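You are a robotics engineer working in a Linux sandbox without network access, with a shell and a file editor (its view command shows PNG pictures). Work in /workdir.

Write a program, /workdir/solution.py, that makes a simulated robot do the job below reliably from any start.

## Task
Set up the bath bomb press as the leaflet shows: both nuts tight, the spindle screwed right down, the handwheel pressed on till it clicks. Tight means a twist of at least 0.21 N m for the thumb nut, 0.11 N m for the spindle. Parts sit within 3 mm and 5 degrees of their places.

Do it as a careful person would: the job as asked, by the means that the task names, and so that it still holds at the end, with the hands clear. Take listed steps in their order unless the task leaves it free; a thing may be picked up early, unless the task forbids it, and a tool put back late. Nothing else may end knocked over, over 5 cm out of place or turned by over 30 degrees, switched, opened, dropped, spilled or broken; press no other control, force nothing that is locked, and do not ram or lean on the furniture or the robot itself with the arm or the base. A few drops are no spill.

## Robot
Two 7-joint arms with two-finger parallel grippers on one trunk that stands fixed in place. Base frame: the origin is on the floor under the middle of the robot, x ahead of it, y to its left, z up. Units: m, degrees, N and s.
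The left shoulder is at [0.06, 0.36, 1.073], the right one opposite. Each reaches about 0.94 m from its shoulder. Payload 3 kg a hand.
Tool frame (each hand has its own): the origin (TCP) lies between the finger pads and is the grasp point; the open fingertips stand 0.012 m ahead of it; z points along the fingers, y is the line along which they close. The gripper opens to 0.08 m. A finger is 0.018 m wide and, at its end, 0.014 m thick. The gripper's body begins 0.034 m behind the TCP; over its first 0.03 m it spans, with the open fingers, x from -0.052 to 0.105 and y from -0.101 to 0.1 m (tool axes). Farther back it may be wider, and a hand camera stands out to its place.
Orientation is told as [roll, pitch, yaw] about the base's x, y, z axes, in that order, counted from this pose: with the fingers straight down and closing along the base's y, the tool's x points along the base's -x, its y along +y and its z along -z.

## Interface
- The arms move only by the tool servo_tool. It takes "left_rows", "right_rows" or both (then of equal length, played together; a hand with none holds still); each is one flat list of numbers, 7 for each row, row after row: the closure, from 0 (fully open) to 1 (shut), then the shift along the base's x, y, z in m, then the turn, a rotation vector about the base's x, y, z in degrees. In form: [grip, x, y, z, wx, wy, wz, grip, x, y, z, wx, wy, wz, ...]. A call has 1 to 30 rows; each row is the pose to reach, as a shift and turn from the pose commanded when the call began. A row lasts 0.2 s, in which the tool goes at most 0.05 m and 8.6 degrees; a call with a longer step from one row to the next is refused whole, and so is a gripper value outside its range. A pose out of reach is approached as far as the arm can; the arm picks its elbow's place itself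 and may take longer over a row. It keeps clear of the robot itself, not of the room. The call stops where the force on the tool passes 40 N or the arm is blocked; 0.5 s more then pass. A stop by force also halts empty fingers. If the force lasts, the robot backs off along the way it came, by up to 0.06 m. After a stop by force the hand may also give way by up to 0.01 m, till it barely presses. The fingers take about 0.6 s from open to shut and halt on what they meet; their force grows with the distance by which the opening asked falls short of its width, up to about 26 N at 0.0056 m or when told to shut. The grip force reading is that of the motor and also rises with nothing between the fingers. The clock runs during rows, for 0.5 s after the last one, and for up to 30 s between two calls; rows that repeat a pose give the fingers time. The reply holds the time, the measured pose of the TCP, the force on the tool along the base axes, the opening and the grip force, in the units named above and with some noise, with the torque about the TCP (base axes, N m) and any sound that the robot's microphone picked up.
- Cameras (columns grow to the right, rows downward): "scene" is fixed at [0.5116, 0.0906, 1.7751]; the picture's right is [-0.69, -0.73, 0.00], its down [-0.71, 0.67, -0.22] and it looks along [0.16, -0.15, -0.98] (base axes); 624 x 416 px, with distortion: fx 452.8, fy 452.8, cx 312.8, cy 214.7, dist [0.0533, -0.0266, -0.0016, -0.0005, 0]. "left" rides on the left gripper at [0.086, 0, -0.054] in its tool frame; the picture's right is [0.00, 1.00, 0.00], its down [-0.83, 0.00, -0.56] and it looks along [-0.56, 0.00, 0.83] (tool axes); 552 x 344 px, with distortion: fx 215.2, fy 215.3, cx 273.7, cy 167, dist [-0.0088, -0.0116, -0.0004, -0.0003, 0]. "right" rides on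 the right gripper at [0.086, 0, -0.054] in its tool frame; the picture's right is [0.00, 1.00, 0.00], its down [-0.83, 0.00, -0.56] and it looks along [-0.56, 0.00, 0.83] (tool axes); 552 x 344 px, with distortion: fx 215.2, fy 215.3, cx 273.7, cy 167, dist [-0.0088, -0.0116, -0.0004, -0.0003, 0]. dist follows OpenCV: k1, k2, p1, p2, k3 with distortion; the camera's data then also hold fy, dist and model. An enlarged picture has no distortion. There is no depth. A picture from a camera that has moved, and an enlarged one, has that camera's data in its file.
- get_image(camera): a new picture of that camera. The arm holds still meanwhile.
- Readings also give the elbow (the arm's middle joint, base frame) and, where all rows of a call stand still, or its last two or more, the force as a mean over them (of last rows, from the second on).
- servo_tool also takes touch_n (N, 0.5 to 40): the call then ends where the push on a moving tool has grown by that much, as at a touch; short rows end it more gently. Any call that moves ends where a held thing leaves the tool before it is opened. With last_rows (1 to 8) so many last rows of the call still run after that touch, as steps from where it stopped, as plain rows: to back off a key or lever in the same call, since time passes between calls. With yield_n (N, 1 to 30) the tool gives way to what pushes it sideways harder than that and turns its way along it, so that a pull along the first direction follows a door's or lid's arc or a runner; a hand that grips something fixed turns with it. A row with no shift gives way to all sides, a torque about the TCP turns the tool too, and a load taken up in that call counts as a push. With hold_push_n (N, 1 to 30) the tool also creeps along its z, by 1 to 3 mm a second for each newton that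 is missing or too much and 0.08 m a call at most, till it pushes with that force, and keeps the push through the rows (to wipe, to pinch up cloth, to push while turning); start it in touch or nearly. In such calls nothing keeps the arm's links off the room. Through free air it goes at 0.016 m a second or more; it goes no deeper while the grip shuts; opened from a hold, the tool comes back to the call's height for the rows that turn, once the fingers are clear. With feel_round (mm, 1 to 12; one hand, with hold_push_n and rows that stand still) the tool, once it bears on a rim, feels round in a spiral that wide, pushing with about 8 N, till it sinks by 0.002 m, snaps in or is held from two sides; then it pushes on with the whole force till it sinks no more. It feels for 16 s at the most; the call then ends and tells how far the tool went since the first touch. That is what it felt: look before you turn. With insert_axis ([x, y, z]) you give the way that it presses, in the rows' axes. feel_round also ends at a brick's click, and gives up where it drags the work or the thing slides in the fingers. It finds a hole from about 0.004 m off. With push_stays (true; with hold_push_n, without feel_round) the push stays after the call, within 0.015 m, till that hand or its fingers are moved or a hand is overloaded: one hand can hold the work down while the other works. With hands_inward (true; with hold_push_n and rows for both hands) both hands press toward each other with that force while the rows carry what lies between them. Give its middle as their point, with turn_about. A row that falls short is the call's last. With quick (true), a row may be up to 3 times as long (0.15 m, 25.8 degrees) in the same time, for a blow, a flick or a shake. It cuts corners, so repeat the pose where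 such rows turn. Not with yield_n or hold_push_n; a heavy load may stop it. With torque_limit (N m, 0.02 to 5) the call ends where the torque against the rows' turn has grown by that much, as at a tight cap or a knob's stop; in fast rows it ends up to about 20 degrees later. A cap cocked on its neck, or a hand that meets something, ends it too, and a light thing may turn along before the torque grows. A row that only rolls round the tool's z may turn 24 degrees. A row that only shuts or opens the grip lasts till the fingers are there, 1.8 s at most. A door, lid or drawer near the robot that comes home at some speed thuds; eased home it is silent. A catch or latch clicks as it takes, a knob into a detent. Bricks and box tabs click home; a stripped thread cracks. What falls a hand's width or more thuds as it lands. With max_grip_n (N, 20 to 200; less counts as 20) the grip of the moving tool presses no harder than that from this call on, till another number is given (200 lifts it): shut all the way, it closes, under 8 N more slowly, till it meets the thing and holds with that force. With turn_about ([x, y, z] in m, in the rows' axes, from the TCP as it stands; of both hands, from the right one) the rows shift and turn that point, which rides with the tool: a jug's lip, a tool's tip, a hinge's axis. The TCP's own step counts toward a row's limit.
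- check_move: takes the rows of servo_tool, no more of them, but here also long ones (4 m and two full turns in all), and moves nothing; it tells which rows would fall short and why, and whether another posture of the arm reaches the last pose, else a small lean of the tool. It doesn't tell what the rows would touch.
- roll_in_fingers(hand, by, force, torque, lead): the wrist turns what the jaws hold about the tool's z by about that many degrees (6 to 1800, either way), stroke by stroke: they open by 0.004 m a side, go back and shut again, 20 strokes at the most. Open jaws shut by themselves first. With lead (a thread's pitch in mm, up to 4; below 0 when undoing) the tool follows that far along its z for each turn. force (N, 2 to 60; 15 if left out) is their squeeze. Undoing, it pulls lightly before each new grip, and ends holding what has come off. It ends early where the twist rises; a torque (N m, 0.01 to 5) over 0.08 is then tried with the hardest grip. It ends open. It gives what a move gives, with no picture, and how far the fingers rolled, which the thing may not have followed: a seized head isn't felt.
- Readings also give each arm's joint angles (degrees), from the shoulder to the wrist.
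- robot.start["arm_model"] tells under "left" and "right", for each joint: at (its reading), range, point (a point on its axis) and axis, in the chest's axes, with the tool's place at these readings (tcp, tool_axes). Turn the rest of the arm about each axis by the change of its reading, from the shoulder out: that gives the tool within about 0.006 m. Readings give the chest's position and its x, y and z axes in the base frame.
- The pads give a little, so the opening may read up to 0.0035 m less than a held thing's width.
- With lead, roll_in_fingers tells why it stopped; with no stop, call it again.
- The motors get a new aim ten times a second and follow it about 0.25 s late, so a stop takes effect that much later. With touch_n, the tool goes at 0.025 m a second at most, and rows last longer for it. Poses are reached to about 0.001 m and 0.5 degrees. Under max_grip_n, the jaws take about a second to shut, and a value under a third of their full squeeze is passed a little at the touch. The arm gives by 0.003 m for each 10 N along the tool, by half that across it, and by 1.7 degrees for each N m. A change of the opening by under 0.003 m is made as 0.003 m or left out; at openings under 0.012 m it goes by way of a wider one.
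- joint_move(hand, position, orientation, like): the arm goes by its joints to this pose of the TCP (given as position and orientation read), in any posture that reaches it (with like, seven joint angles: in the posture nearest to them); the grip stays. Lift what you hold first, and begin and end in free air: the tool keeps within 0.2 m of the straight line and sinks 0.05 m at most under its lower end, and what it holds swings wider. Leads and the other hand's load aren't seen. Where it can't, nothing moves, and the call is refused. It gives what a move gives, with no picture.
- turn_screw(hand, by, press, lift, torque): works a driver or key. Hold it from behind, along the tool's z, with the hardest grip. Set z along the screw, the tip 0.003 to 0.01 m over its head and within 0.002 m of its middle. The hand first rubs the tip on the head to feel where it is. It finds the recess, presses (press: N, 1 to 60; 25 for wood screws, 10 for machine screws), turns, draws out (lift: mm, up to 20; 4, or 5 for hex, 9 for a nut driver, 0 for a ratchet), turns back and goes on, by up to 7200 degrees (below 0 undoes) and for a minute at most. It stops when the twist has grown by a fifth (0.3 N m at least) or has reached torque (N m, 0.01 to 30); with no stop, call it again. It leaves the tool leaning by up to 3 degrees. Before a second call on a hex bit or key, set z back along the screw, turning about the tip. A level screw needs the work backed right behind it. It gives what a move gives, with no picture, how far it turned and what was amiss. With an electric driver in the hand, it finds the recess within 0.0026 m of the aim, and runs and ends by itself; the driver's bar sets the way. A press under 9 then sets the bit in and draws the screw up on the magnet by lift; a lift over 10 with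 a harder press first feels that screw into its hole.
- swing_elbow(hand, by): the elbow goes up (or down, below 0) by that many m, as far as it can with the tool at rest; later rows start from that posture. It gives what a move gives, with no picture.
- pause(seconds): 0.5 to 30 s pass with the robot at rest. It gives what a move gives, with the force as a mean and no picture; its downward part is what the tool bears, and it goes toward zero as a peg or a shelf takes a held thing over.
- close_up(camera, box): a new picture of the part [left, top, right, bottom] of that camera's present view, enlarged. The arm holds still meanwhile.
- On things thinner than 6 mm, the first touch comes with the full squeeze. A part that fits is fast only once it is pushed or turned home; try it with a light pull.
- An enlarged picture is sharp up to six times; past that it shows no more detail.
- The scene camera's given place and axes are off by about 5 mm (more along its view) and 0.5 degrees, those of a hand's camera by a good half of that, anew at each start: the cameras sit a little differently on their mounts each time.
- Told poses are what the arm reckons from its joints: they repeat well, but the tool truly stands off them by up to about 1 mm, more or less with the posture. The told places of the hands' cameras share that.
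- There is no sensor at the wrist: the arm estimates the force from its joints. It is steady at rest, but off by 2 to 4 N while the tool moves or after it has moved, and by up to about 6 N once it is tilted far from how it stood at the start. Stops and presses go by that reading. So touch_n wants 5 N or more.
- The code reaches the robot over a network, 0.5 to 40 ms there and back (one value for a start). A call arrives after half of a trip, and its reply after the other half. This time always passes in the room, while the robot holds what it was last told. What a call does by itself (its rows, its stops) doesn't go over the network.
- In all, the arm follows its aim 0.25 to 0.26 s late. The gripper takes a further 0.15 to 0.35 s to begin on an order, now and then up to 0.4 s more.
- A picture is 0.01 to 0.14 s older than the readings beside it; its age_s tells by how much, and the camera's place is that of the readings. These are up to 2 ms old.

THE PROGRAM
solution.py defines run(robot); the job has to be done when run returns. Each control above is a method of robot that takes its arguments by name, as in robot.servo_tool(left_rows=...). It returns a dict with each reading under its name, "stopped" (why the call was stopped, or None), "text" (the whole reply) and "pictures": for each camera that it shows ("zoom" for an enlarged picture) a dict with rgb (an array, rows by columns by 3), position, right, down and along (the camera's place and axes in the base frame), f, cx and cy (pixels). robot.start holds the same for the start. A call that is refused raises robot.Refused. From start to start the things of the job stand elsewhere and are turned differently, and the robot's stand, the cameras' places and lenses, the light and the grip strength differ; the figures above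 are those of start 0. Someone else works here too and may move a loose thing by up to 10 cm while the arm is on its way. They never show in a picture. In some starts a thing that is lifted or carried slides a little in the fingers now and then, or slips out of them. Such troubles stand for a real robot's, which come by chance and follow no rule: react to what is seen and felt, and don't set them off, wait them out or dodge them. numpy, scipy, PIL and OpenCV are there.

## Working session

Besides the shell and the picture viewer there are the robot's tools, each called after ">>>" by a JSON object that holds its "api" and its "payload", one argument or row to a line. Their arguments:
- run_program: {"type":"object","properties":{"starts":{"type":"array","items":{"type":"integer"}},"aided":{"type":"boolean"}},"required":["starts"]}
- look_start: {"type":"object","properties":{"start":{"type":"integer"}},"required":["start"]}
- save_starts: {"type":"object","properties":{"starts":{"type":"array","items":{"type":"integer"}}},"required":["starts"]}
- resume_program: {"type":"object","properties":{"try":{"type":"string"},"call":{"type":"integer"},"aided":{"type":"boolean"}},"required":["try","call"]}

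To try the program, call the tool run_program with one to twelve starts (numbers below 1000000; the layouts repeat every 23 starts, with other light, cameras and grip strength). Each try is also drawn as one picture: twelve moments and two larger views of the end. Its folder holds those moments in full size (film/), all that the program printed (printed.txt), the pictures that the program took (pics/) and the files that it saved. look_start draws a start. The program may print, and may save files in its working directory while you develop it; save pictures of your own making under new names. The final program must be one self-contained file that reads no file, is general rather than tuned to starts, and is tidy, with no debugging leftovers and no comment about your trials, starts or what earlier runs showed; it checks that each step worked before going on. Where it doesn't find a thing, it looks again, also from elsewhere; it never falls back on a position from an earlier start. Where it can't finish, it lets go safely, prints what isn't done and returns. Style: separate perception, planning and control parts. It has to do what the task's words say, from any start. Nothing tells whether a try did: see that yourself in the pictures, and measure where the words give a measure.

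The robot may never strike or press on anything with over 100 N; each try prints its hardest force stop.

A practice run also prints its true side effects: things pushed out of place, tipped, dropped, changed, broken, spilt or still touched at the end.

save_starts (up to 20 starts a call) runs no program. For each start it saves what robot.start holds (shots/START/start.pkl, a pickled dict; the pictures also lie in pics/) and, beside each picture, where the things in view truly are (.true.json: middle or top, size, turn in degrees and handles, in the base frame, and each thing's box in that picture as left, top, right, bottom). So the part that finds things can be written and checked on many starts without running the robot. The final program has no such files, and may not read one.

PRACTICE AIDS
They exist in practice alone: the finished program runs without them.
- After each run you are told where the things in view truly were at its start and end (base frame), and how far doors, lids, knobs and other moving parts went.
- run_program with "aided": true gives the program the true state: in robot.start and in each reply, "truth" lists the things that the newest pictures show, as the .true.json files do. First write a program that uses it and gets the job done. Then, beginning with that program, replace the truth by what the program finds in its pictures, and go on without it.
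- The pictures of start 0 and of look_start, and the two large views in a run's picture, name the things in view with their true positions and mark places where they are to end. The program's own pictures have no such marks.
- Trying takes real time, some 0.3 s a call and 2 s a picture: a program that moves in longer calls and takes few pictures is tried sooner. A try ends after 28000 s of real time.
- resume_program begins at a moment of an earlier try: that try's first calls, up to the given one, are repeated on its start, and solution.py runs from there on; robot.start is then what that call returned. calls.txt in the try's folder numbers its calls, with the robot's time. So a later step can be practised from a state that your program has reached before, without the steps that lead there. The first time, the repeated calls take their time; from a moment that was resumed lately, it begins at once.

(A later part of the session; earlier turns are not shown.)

View /tmp/m.png

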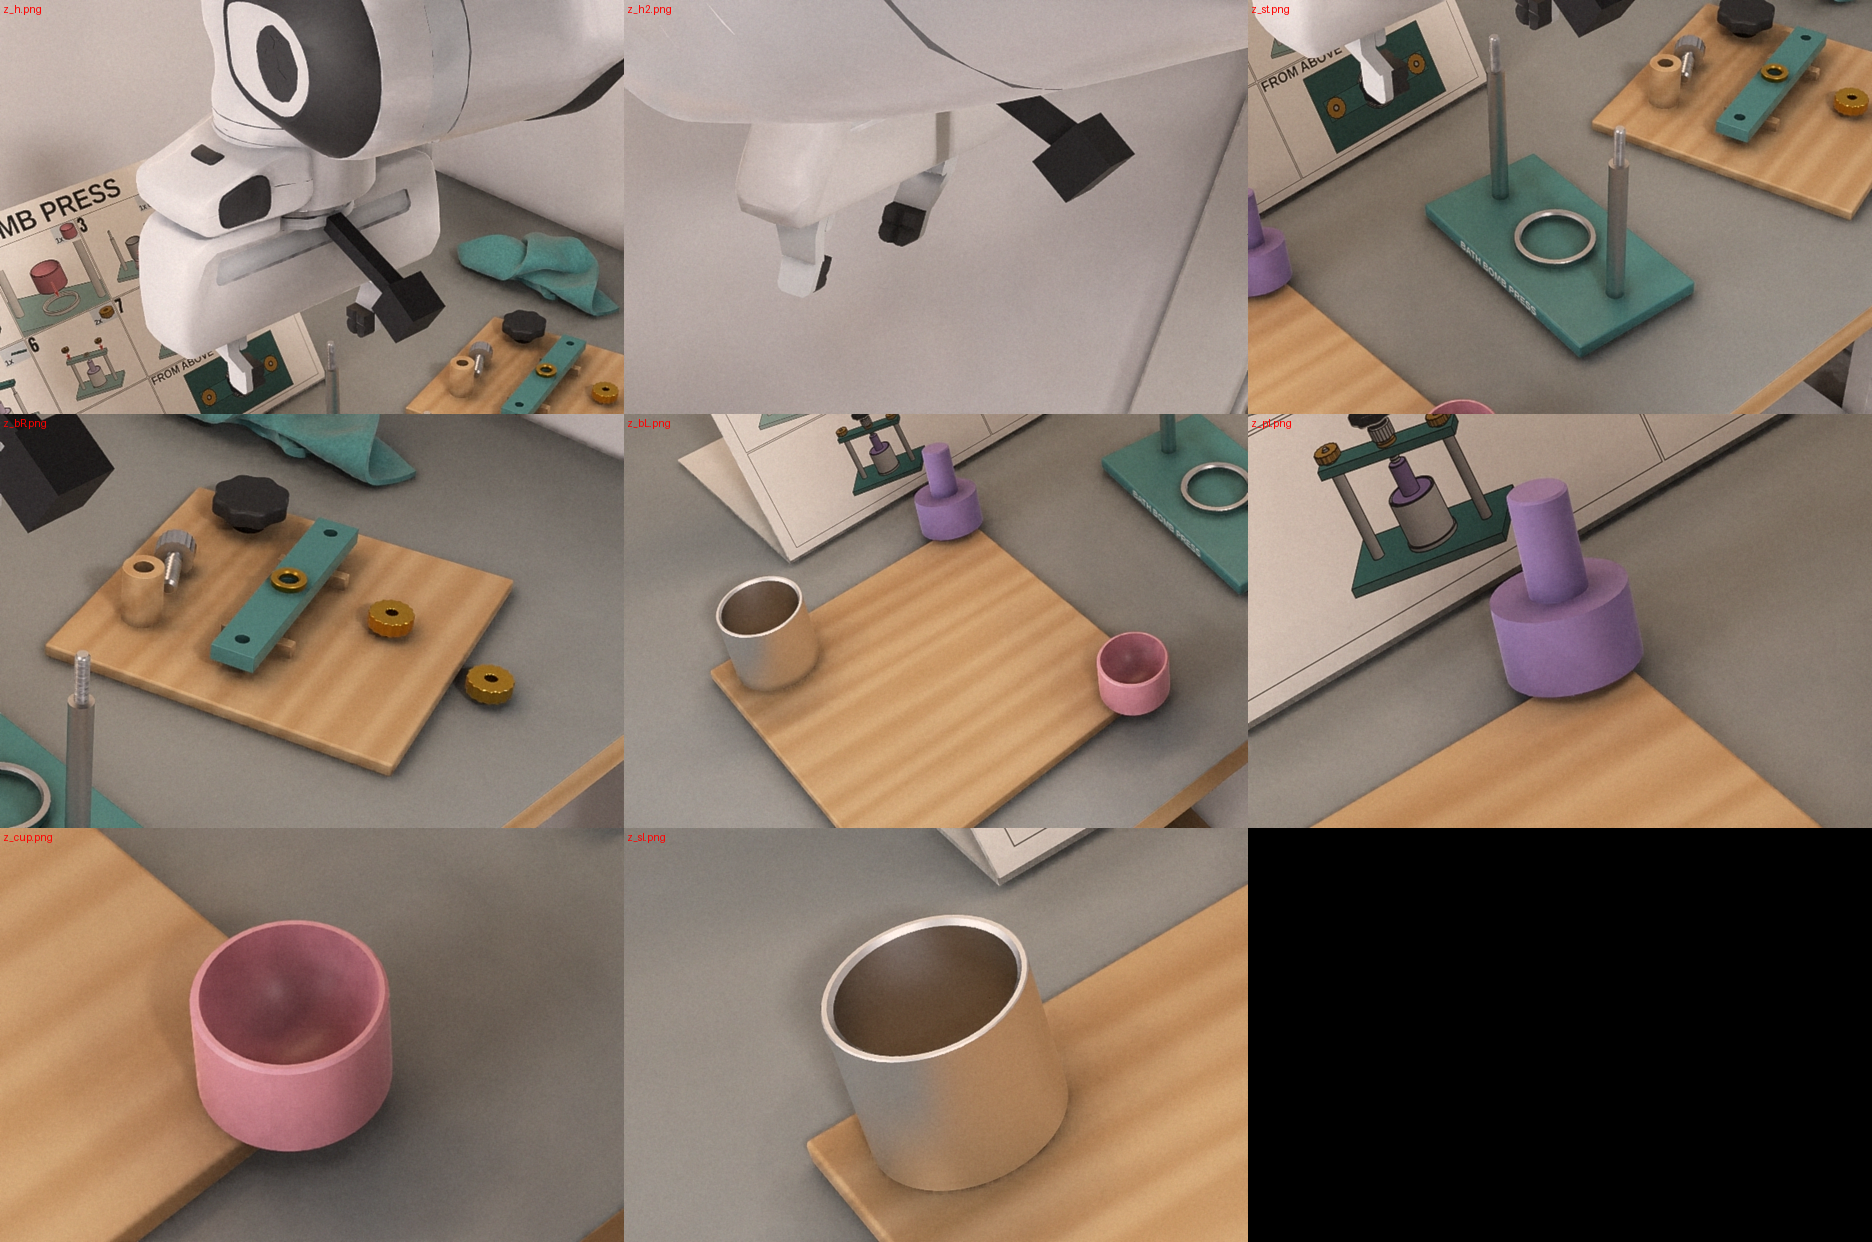

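```bash
mkdir -p /workdir/dev && cd /workdir/dev; cat > lib0.py <<'EOF'
import numpy as np, pickle, time, cv2
from scipy.spatial.transform import Rotation as Rot
DOWN=np.diag([-1.,1.,-1.])
UP=np.array([0,0,1.])
def unit(v):
    v=np.asarray(v,float); return v/np.linalg.norm(v)
def rot(v): return Rot.from_rotvec(np.asarray(v,float),degrees=True).as_matrix()
def ori(yaw=0,tilt=0,spin=0):
    """fingers lean outward along heading yaw by tilt; spin about the fingers"""
    return rot([0,0,yaw])@rot([0,-tilt,0])@rot([0,0,spin])@DOWN
class Arm:
    def __init__(s,robot,name):
        s.robot=robot;s.name=name;s.grip=0.;s.take(robot.start)
    def take(s,r):
        s.r=r;n=s.name
        s.p=np.array(r[n+'_position']);s.R=Rot.from_euler('xyz',r[n+'_orientation'],degrees=True).as_matrix()@DOWN
        s.f=np.array(r[n+'_wrist_force']);s.t=np.array(r[n+'_ft_torque']);s.open=r[n+'_opening'];s.q=r[n+'_joint angles']
        return r
    def show(s,tag=''):
        r=s.r;n=s.name
        extra=[l for l in r['text'].split('\n') if not l.startswith(('left','right','chest','time'))]
        print(tag,n,'t',r['time'],'p',s.p,'o',r[n+'_orientation'],'f',s.f,'tq',s.t,'open',s.open,'gf',r[n+'_grip_force'],'q',s.q,'stop',r['stopped'],extra)
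    def rows(s,rows,**kw):
        return s.take(s.robot.servo_tool(**{s.name+'_rows':[float(x) for r in rows for x in r]},**kw))
    def go(s,p=None,R=None,step=0.035,turn=7.,**kw):
        p=s.p if p is None else np.asarray(p,float); R=s.R if R is None else R
        while True:
            d=p-s.p;w=Rot.from_matrix(R@s.R.T).as_rotvec(degrees=True)
            n=int(max(1,np.ceil(max(np.linalg.norm(d)/step,np.linalg.norm(w)/turn))))
            m=min(n,30)
            r=s.rows([[s.grip,*(d*k/n),*(w*k/n)] for k in range(1,m+1)],**kw)
            if m==n or r['stopped']: return r
    def to(s,p=None,R=None,**kw):
        p=s.p if p is None else np.asarray(p,float); R=s.R if R is None else R
        r=s.go(p,R,**kw)
        if not r['stopped'] and np.linalg.norm(p-s.p)>0.0003: r=s.go(p,R)
        return r
    def by(s,d,**kw): return s.go(s.p+np.array(d),**kw)
    def jaw(s,w,**kw):
        s.grip=float(np.clip(1-w/0.08,0,1))
        return s.rows([[s.grip,0,0,0,0,0,0]]*3,**kw)
    def pic(s):
        return s.robot.get_image(camera=s.name)['pictures'][s.name]
    def zoom(s,P,rad,cam=None,base=None):
        cam=cam or s.name
        b=base or s.robot.get_image(camera=cam)['pictures'][cam]
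        d=np.asarray(P)-b['position'];z=d@b['along']
        u=b['cx']+b['f']*(d@b['right'])/z;v=b['cy']+b['f']*(d@b['down'])/z
        r=max(b['f']*rad/z,20)
        H,W=b['rgb'].shape[:2]
        box=[int(max(0,u-r)),int(max(0,v-r)),int(min(W,u+r)),int(min(H,v+r))]
        return s.robot.close_up(camera=cam,box=box)['pictures']['zoom']
def truth(robot,name,k=0):
    return [t for t in robot.start['truth'] if t['name']==name][k]
EOF
cat > e1.py <<'EOF'
def run(robot):
    L=Arm(robot,'left');Rr=Arm(robot,'right')
    st=np.array(truth(robot,'press stand')['centre'])
    data=[]
    def snap(a,tag,P,rad):
        z=a.zoom(P,rad);data.append(dict(tag=tag,hand=a.name,p=a.p.copy(),R=a.R.copy(),pic=z))
    ya=np.radians(truth(robot,'press stand')['yaw']);ax=np.array([np.cos(ya),np.sin(ya),0])
    L.to([0.55,0.3,1.03])
    for a,views in ((L,[([0.62,0.1,0.99],0,0),([0.66,0.15,0.98],-45,0),([0.68,0.15,0.98],-80,0),([0.70,0.0,1.0],0,0),([0.62,0.0,1.0],30,0),([0.55,0.12,0.9],-30,25)]),
                    (Rr,[([0.62,-0.1,0.99],0,0),([0.66,-0.15,0.98],45,0),([0.68,-0.15,0.98],80,0),([0.70,0.0,1.0],0,0),([0.62,0.0,1.0],-30,0),([0.55,-0.12,0.9],30,25)])):
        for p,yaw,tilt in views:
            a.to(p,ori(yaw,tilt));a.show()
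            snap(a,'stand',st,0.13)
            snap(a,'ring',[st[0],st[1],0.755],0.04)
            for sg in(1,-1):
                try: snap(a,'post',np.array([st[0],st[1],0.89])+sg*0.072*ax,0.025)
                except Exception as e: print(e)
        a.to([0.5,0.3*(1 if a is L else -1),1.03],ori())
    for a,names in((L,[('pink mold cup',0),('mold sleeve',0),('purple plunger',0)]),(Rr,[('crossbar',0),('thumb nut',0),('spindle',0),('black handwheel',0)])):
        for n,k in names:
            t=truth(robot,n,k);c=np.array(t['centre'])
            for off,yaw,tilt in(([-0.06,0.05,0.11],-25,10),([-0.06,-0.05,0.11],25,10),([-0.10,0,0.09],0,35)):
                p=c+off
                a.to(p+[0,0,0.04],ori(yaw,tilt));a.to(p);a.show(n)
                snap(a,n,c,np.linalg.norm(t['size'])*0.55)
            a.by([0,0,0.1])
    pickle.dump(data,open('data.pkl','wb'))
EOF
cat lib0.py e1.py > ../solution.py
```

```text
(no output)
```

>>> {"api": "run_program", "payload": {
  "starts": [9],
  "aided": true
}}

```text
start 9: the program ran to its end; ended at 149 s after 258 calls; force stops 0; side effects: none; picture: runs/004_start9/film.png
truly, at the start (base frame, m): press stand middle [0.719, -0.001, 0.822], turned -64.0 degrees; pink mold cup middle [0.643, 0.24, 0.766], turned 81.0 degrees; mold sleeve middle [0.688, 0.426, 0.769], turned -8.0 degrees; purple plunger middle [0.872, 0.156, 0.782], turned -22.0 degrees; crossbar middle [0.76, -0.279, 0.768], turned -94.0 degrees; thumb nut middle [0.71, -0.189, 0.757], turned 46.0 degrees; thumb nut middle [0.704, -0.268, 0.757], turned -84.0 degrees; spindle middle [0.812, -0.228, 0.764], turned -117.0 degrees; black handwheel middle [0.837, -0.339, 0.763], turned -94.0 degrees; parts board middle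 [0.755, 0.276, 0.745], turned -87.0 degrees; parts board middle [0.76, -0.279, 0.765], turned -94.0 degrees
truly, at the end (base frame, m): press stand middle [0.719, -0.001, 0.822], turned -64.0 degrees; mold sleeve middle [0.688, 0.426, 0.769], turned -8.0 degrees; purple plunger middle [0.872, 0.156, 0.782], turned -22.0 degrees; crossbar middle [0.76, -0.279, 0.768], turned -94.0 degrees; thumb nut middle [0.71, -0.189, 0.757], turned 46.0 degrees; thumb nut middle [0.704, -0.268, 0.757], turned -84.0 degrees; spindle middle [0.812, -0.228, 0.764], turned -117.0 degrees; black handwheel middle [0.837, -0.339, 0.763], turned -94.0 degrees; parts board middle [0.76, -0.279, 0.765], turned -94.0 degrees; parts board middle [0.755, 0.276, 0.745], turned -87.0 degrees; teal washcloth middle [0.955, -0.48, 0.763], its own corners [[0.95, -0.489, 0.743], [1.063, -0.502, 0.745], [1.004, -0.533, 0.776], [0.826, -0.507, 0.743]], 26% lying open; bath bomb press leaflet middle [1.052, -0.024, 0.873], turned -83.0 degrees
left t 88.2 p [0.7719 0.1552 0.8716] o [0.1, -34.9, 0.1] f [-1.9 -0.6  1.7] tq [-0.13  0.07  0.  ] open 0.0799 gf 0.1 q [48.7, 47.2, -31.3, 101.7, 43.1, 6.5, -9.2] stop None []
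crossbar right t 93.6 p [ 0.7001 -0.229   0.8778] o [0.3, -10.0, -24.9] f [ 0.2 -1.3 -0.4] tq [0.41 0.   0.17] open 0.0799 gf 0.1 q [1.3, 29.7, 11.4, 110.0, -20.3, 34.0, 51.8] stop None []
crossbar right t 98.2 p [ 0.6994 -0.329   0.8782] o [-0.2, -9.9, 24.9] f [ 0.6 -0.8 -2.3] tq [ 0.19 -0.24 -0.18] open 0.0799 gf 0.0 q [-23.6, 29.9, 26.3, 114.2, -17.0, 30.5, -12.2] stop None []
crossbar right t 102.5 p [ 0.6599 -0.2796  0.8581] o [-0.1, -35.1, 0.1] f [-0.1 -0.7 -0.8] tq [ 0.23 -0.02  0.  ] open 0.0799 gf 0.1 q [30.5, 29.5, -27.2, 133.5, -24.7, -16.7, 36.4] stop None []
thumb nut right t 107.7 p [ 0.6497 -0.1397  0.8669] o [-0.1, -9.8, -24.8] f [ 0.7 -0.3 -1.1] tq [-0.01  0.02 -0.04] open 0.0799 gf 0.1 q [29.3, 27.6, -8.2, 115.0, -6.7, 31.2, 52.6] stop None []
thumb nut right t 112.5 p [ 0.6504 -0.239   0.8672] o [0.0, -9.8, 25.2] f [-0.8 -0.2 -1.1] tq [ 0.16 -0.21 -0.23] open 0.0799 gf 0.1 q [4.6, 23.4, 6.7, 123.2, -0.5, 24.1, -14.3] stop None []
thumb nut right t 118.3 p [ 0.6099 -0.1892  0.8476] o [-0.3, -35.0, 0.1] f [ 0.6 -1.2 -0.8] tq [0.11 0.04 0.09] open 0.0799 gf 0.0 q [53.1, 30.4, -33.3, 139.4, -0.9, -17.2, 29.0] stop None []
spindle right t 123.7 p [ 0.7511 -0.1782  0.8736] o [0.2, -9.6, -24.8] f [ 0.1 -0.3 -1.1] tq [ 0.35 -0.1  -0.07] open 0.0799 gf 0.1 q [41.0, 43.5, -29.8, 93.2, 20.4, 41.8, 29.8] stop None []
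spindle right t 128.4 p [ 0.7519 -0.2779  0.8742] o [0.3, -10.2, 25.0] f [ 0.2  0.  -0.6] tq [ 0.33 -0.22  0.1 ] open 0.0799 gf 0.1 q [19.3, 36.4, -14.3, 100.2, 19.9, 36.2, -31.9] stop None []
spindle right t 132.7 p [ 0.7119 -0.2276  0.8542] o [0.1, -35.0, 0.3] f [-0.4  0.1 -0.5] tq [ 0.13 -0.12  0.06] open 0.0799 gf 0.1 q [29.3, 35.2, -12.5, 120.4, 29.7, -9.2, -9.9] stop None []
black handwheel right t 138.0 p [ 0.7767 -0.2885  0.8732] o [-0.3, -9.9, -25.0] f [ 0.9 -0.3 -0.7] tq [0.19 0.12 0.  ] open 0.0799 gf 0.0 q [37.6, 47.2, -37.4, 91.7, 30.2, 43.4, 15.6] stop None []
black handwheel right t 142.9 p [ 0.777  -0.3896  0.8732] o [0.0, -9.9, 24.8] f [ 0.7  0.1 -1.1] tq [ 0.33  0.07 -0.05] open 0.0799 gf 0.0 q [16.9, 41.9, -23.5, 93.0, 30.0, 42.1, -46.1] stop None []
black handwheel right t 147.2 p [ 0.7369 -0.339   0.8526] o [0.1, -35.0, 0.0] f [ 1.1  0.3 -0.9] tq [ 0.05 -0.03  0.03] open 0.0799 gf 0.1 q [8.3, 36.5, 1.9, 112.4, 61.2, -7.4, -53.6] stop None []
```

```bash
cd /workdir/runs/004_start9; head -24 printed.txt | cut -c1-220; python3 - <<'EOF'
import pickle,numpy as np
from PIL import Image
D=pickle.load(open('data.pkl','rb'))
def M(ds,out,cols):
    ims=[d['pic']['rgb'] for d in ds]
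    ims=[i[:344,60:492] for i in ims]
    while len(ims)%cols: ims.append(np.zeros_like(ims[0]))
    Image.fromarray(np.vstack([np.hstack(ims[k:k+cols]) for k in range(0,len(ims),cols)])).save(out)
M([d for d in D if d['tag'] in('stand','ring','post')][:24][4:20]+[d for d in D if d['tag'] in('stand','ring','post')][20:24],'/tmp/m.png',4)
M([d for d in D if d['tag'] not in('stand','ring','post')],'/tmp/m2.png',4)
EOF
```

```text
 left t 4.7 p [0.6199 0.1001 0.9899] o [0.0, 0.0, 0.0] f [-1.4  0.5 -0.9] tq [-0.17 -0.26  0.  ] open 0.0799 gf 0.1 q [16.2, 16.6, 9.3, 109.0, -3.3, 54.6, 27.0] stop None []
 left t 7.5 p [0.6591 0.15   0.979 ] o [-0.1, 0.2, -44.8] f [-3.5 -1.6 -1.8] tq [ 0.1  -0.26  0.11] open 0.0799 gf 0.1 q [7.7, 20.7, 12.8, 105.1, -5.5, 55.0, -21.9] stop None []
 left t 10.2 p [0.6805 0.1493 0.9796] o [0.1, -0.2, -79.7] f [-1.4  0.1 -2.1] tq [-0.1  -0.23  0.09] open 0.0799 gf 0.1 q [3.5, 24.4, 17.3, 100.1, -8.2, 56.6, -55.8] stop None []
 left t 14.1 p [6.9960e-01 2.0000e-04 1.0002e+00] o [-0.1, 0.0, -0.2] f [-0.6  0.4 -1.1] tq [-0.1  -0.06 -0.03] open 0.0799 gf 0.0 q [24.7, 37.8, 6.5, 74.0, -4.1, 68.3, 31.2] stop None []
 left t 16.5 p [ 6.201e-01 -3.000e-04  1.000e+00] o [0.1, 0.2, 29.8] f [ 0.  -0.6 -1.7] tq [-0.02 -0.14  0.07] open 0.0799 gf 0.0 q [30.1, 24.2, 3.0, 95.8, -1.2, 60.3, 63.3] stop None []
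 left t 20.0 p [0.5501 0.12   0.8991] o [0.2, -25.0, -30.2] f [-0.9 -0.1 -0.9] tq [-0.03 -0.27  0.13] open 0.0799 gf 0.1 q [11.6, 12.2, 12.6, 143.7, -8.6, -0.5, 1.7] stop None []
 right t 24.6 p [ 0.62   -0.1001  0.9899] o [0.0, 0.0, 0.0] f [ 0.8  0.2 -1.2] tq [ 0.1  -0.01 -0.12] open 0.0799 gf 0.0 q [14.6, 16.8, 11.0, 109.0, -3.9, 54.7, 27.5] stop None []
 right t 27.4 p [ 0.6597 -0.1498  0.98  ] o [0.1, -0.2, 44.7] f [-0.9  0.5 -0.5] tq [ 0.08 -0.27 -0.29] open 0.0799 gf 0.0 q [6.1, 20.6, 14.5, 105.3, -6.0, 54.7, -21.5] stop None []
 right t 30.1 p [ 0.6793 -0.1507  0.9797] o [-0.2, 0.2, 79.8] f [ 0.7 -0.4 -0.7] tq [0.24 0.04 0.02] open 0.0799 gf 0.1 q [2.2, 24.3, 18.8, 100.4, -9.5, 56.8, -55.2] stop None []
 right t 33.9 p [7.0010e-01 5.0000e-04 1.0003e+00] o [0.1, -0.1, 0.3] f [-0.1  0.   0.3] tq [ 0.05 -0.14  0.18] open 0.0799 gf 0.1 q [23.8, 38.0, 7.9, 73.9, -5.1, 68.2, 31.6] stop None []
 right t 36.4 p [6.199e-01 5.000e-04 9.999e-01] o [0.1, 0.1, -29.8] f [-0.9 -0.1 -0.6] tq [ 0.15 -0.15 -0.01] open 0.0799 gf 0.0 q [28.9, 24.1, 4.5, 96.1, -2.0, 59.8, 63.7] stop None []
 right t 41.5 p [ 0.5507 -0.12    0.9013] o [0.2, -25.2, 30.2] f [ 0.3  0.  -0.8] tq [ 0.22 -0.03 -0.03] open 0.0799 gf 0.0 q [8.0, 12.1, 15.8, 143.8, -9.4, -0.5, 1.9] stop None []
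pink mold cup left t 48.2 p [0.5831 0.2905 0.8754] o [-0.1, -10.1, -24.9] f [-0.1  1.4  1.2] tq [-0.16  0.03  0.13] open 0.0799 gf 0.1 q [-4.2, 13.1, 11.2, 138.7, 2.3, 18.9, -20.5] stop None []
pink mold cup left t 52.7 p [0.583  0.1906 0.8765] o [0.1, -9.8, 24.8] f [-2.7 -2.5 -0.4] tq [ 0.15 -0.25  0.06] open 0.0799 gf 0.1 q [19.0, 15.9, -0.7, 132.1, -15.2, 25.7, 56.5] stop None []
pink mold cup left t 58.0 p [0.5423 0.2401 0.8556] o [-0.3, -35.1, 0.2] f [1.2 0.1 1.8] tq [-0.27  0.18 -0.01] open 0.0799 gf 0.2 q [61.4, 25.2, -46.2, 154.1, -11.1, -25.8, 35.0] stop None []
mold sleeve left t 64.2 p [0.6279 0.4759 0.8797] o [0.0, -10.3, -25.0] f [-1.8 -1.4  0.3] tq [-0.01 -0.21 -0.03] open 0.0799 gf 0.0 q [33.1, 27.4, -45.0, 124.1, 45.5, 35.4, -69.8] stop None []
mold sleeve left t 68.7 p [0.6275 0.3759 0.8788] o [0.1, -10.2, 24.7] f [-1.2 -1.4  1.3] tq [ 0.04  0.   -0.03] open 0.0799 gf 0.0 q [58.9, 33.8, -57.9, 127.3, 46.1, 32.2, -6.7] stop None []
mold sleeve left t 73.2 p [0.5875 0.4265 0.859 ] o [-0.5, -34.7, 0.2] f [-0.8 -3.5 -0.1] tq [ 0.18 -0.17  0.24] open 0.0799 gf 0.1 q [33.5, 22.3, -33.4, 131.9, 123.3, 10.9, -114.9] stop None []
purple plunger left t 79.5 p [0.8118 0.206  0.8915] o [0.0, -10.1, -24.9] f [-0.6 -0.6  0.9] tq [-0.1  -0.08 -0.03] open 0.0799 gf 0.2 q [34.3, 51.1, -32.0, 77.9, 34.8, 50.2, -31.2] stop None []
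purple plunger left t 84.0 p [0.8113 0.1063 0.892 ] o [-0.1, -9.8, 24.9] f [-0.8 -1.1 -2.1] tq [ 0.11 -0.16  0.04] open 0.0799 gf 0.0 q [44.6, 62.0, -42.3, 63.3, 34.4, 59.5, 31.5] stop None []
purple plunger left t 88.2 p [0.7719 0.1552 0.8716] o [0.1, -34.9, 0.1] f [-1.9 -0.6  1.7] tq [-0.13  0.07  0.  ] open 0.0799 gf 0.1 q [48.7, 47.2, -31.3, 101.7, 43.1, 6.5, -9.2] stop None []
crossbar right t 93.6 p [ 0.7001 -0.229   0.8778] o [0.3, -10.0, -24.9] f [ 0.2 -1.3 -0.4] tq [0.41 0.   0.17] open 0.0799 gf 0.1 q [1.3, 29.7, 11.4, 110.0, -20.3, 34.0, 51.8] stop None []
crossbar right t 98.2 p [ 0.6994 -0.329   0.8782] o [-0.2, -9.9, 24.9] f [ 0.6 -0.8 -2.3] tq [ 0.19 -0.24 -0.18] open 0.0799 gf 0.0 q [-23.6, 29.9, 26.3, 114.2, -17.0, 30.5, -12.2] stop None []
crossbar right t 102.5 p [ 0.6599 -0.2796  0.8581] o [-0.1, -35.1, 0.1] f [-0.1 -0.7 -0.8] tq [ 0.23 -0.02  0.  ] open 0.0799 gf 0.1 q [30.5, 29.5, -27.2, 133.5, -24.7, -16.7, 36.4] stop None []
```

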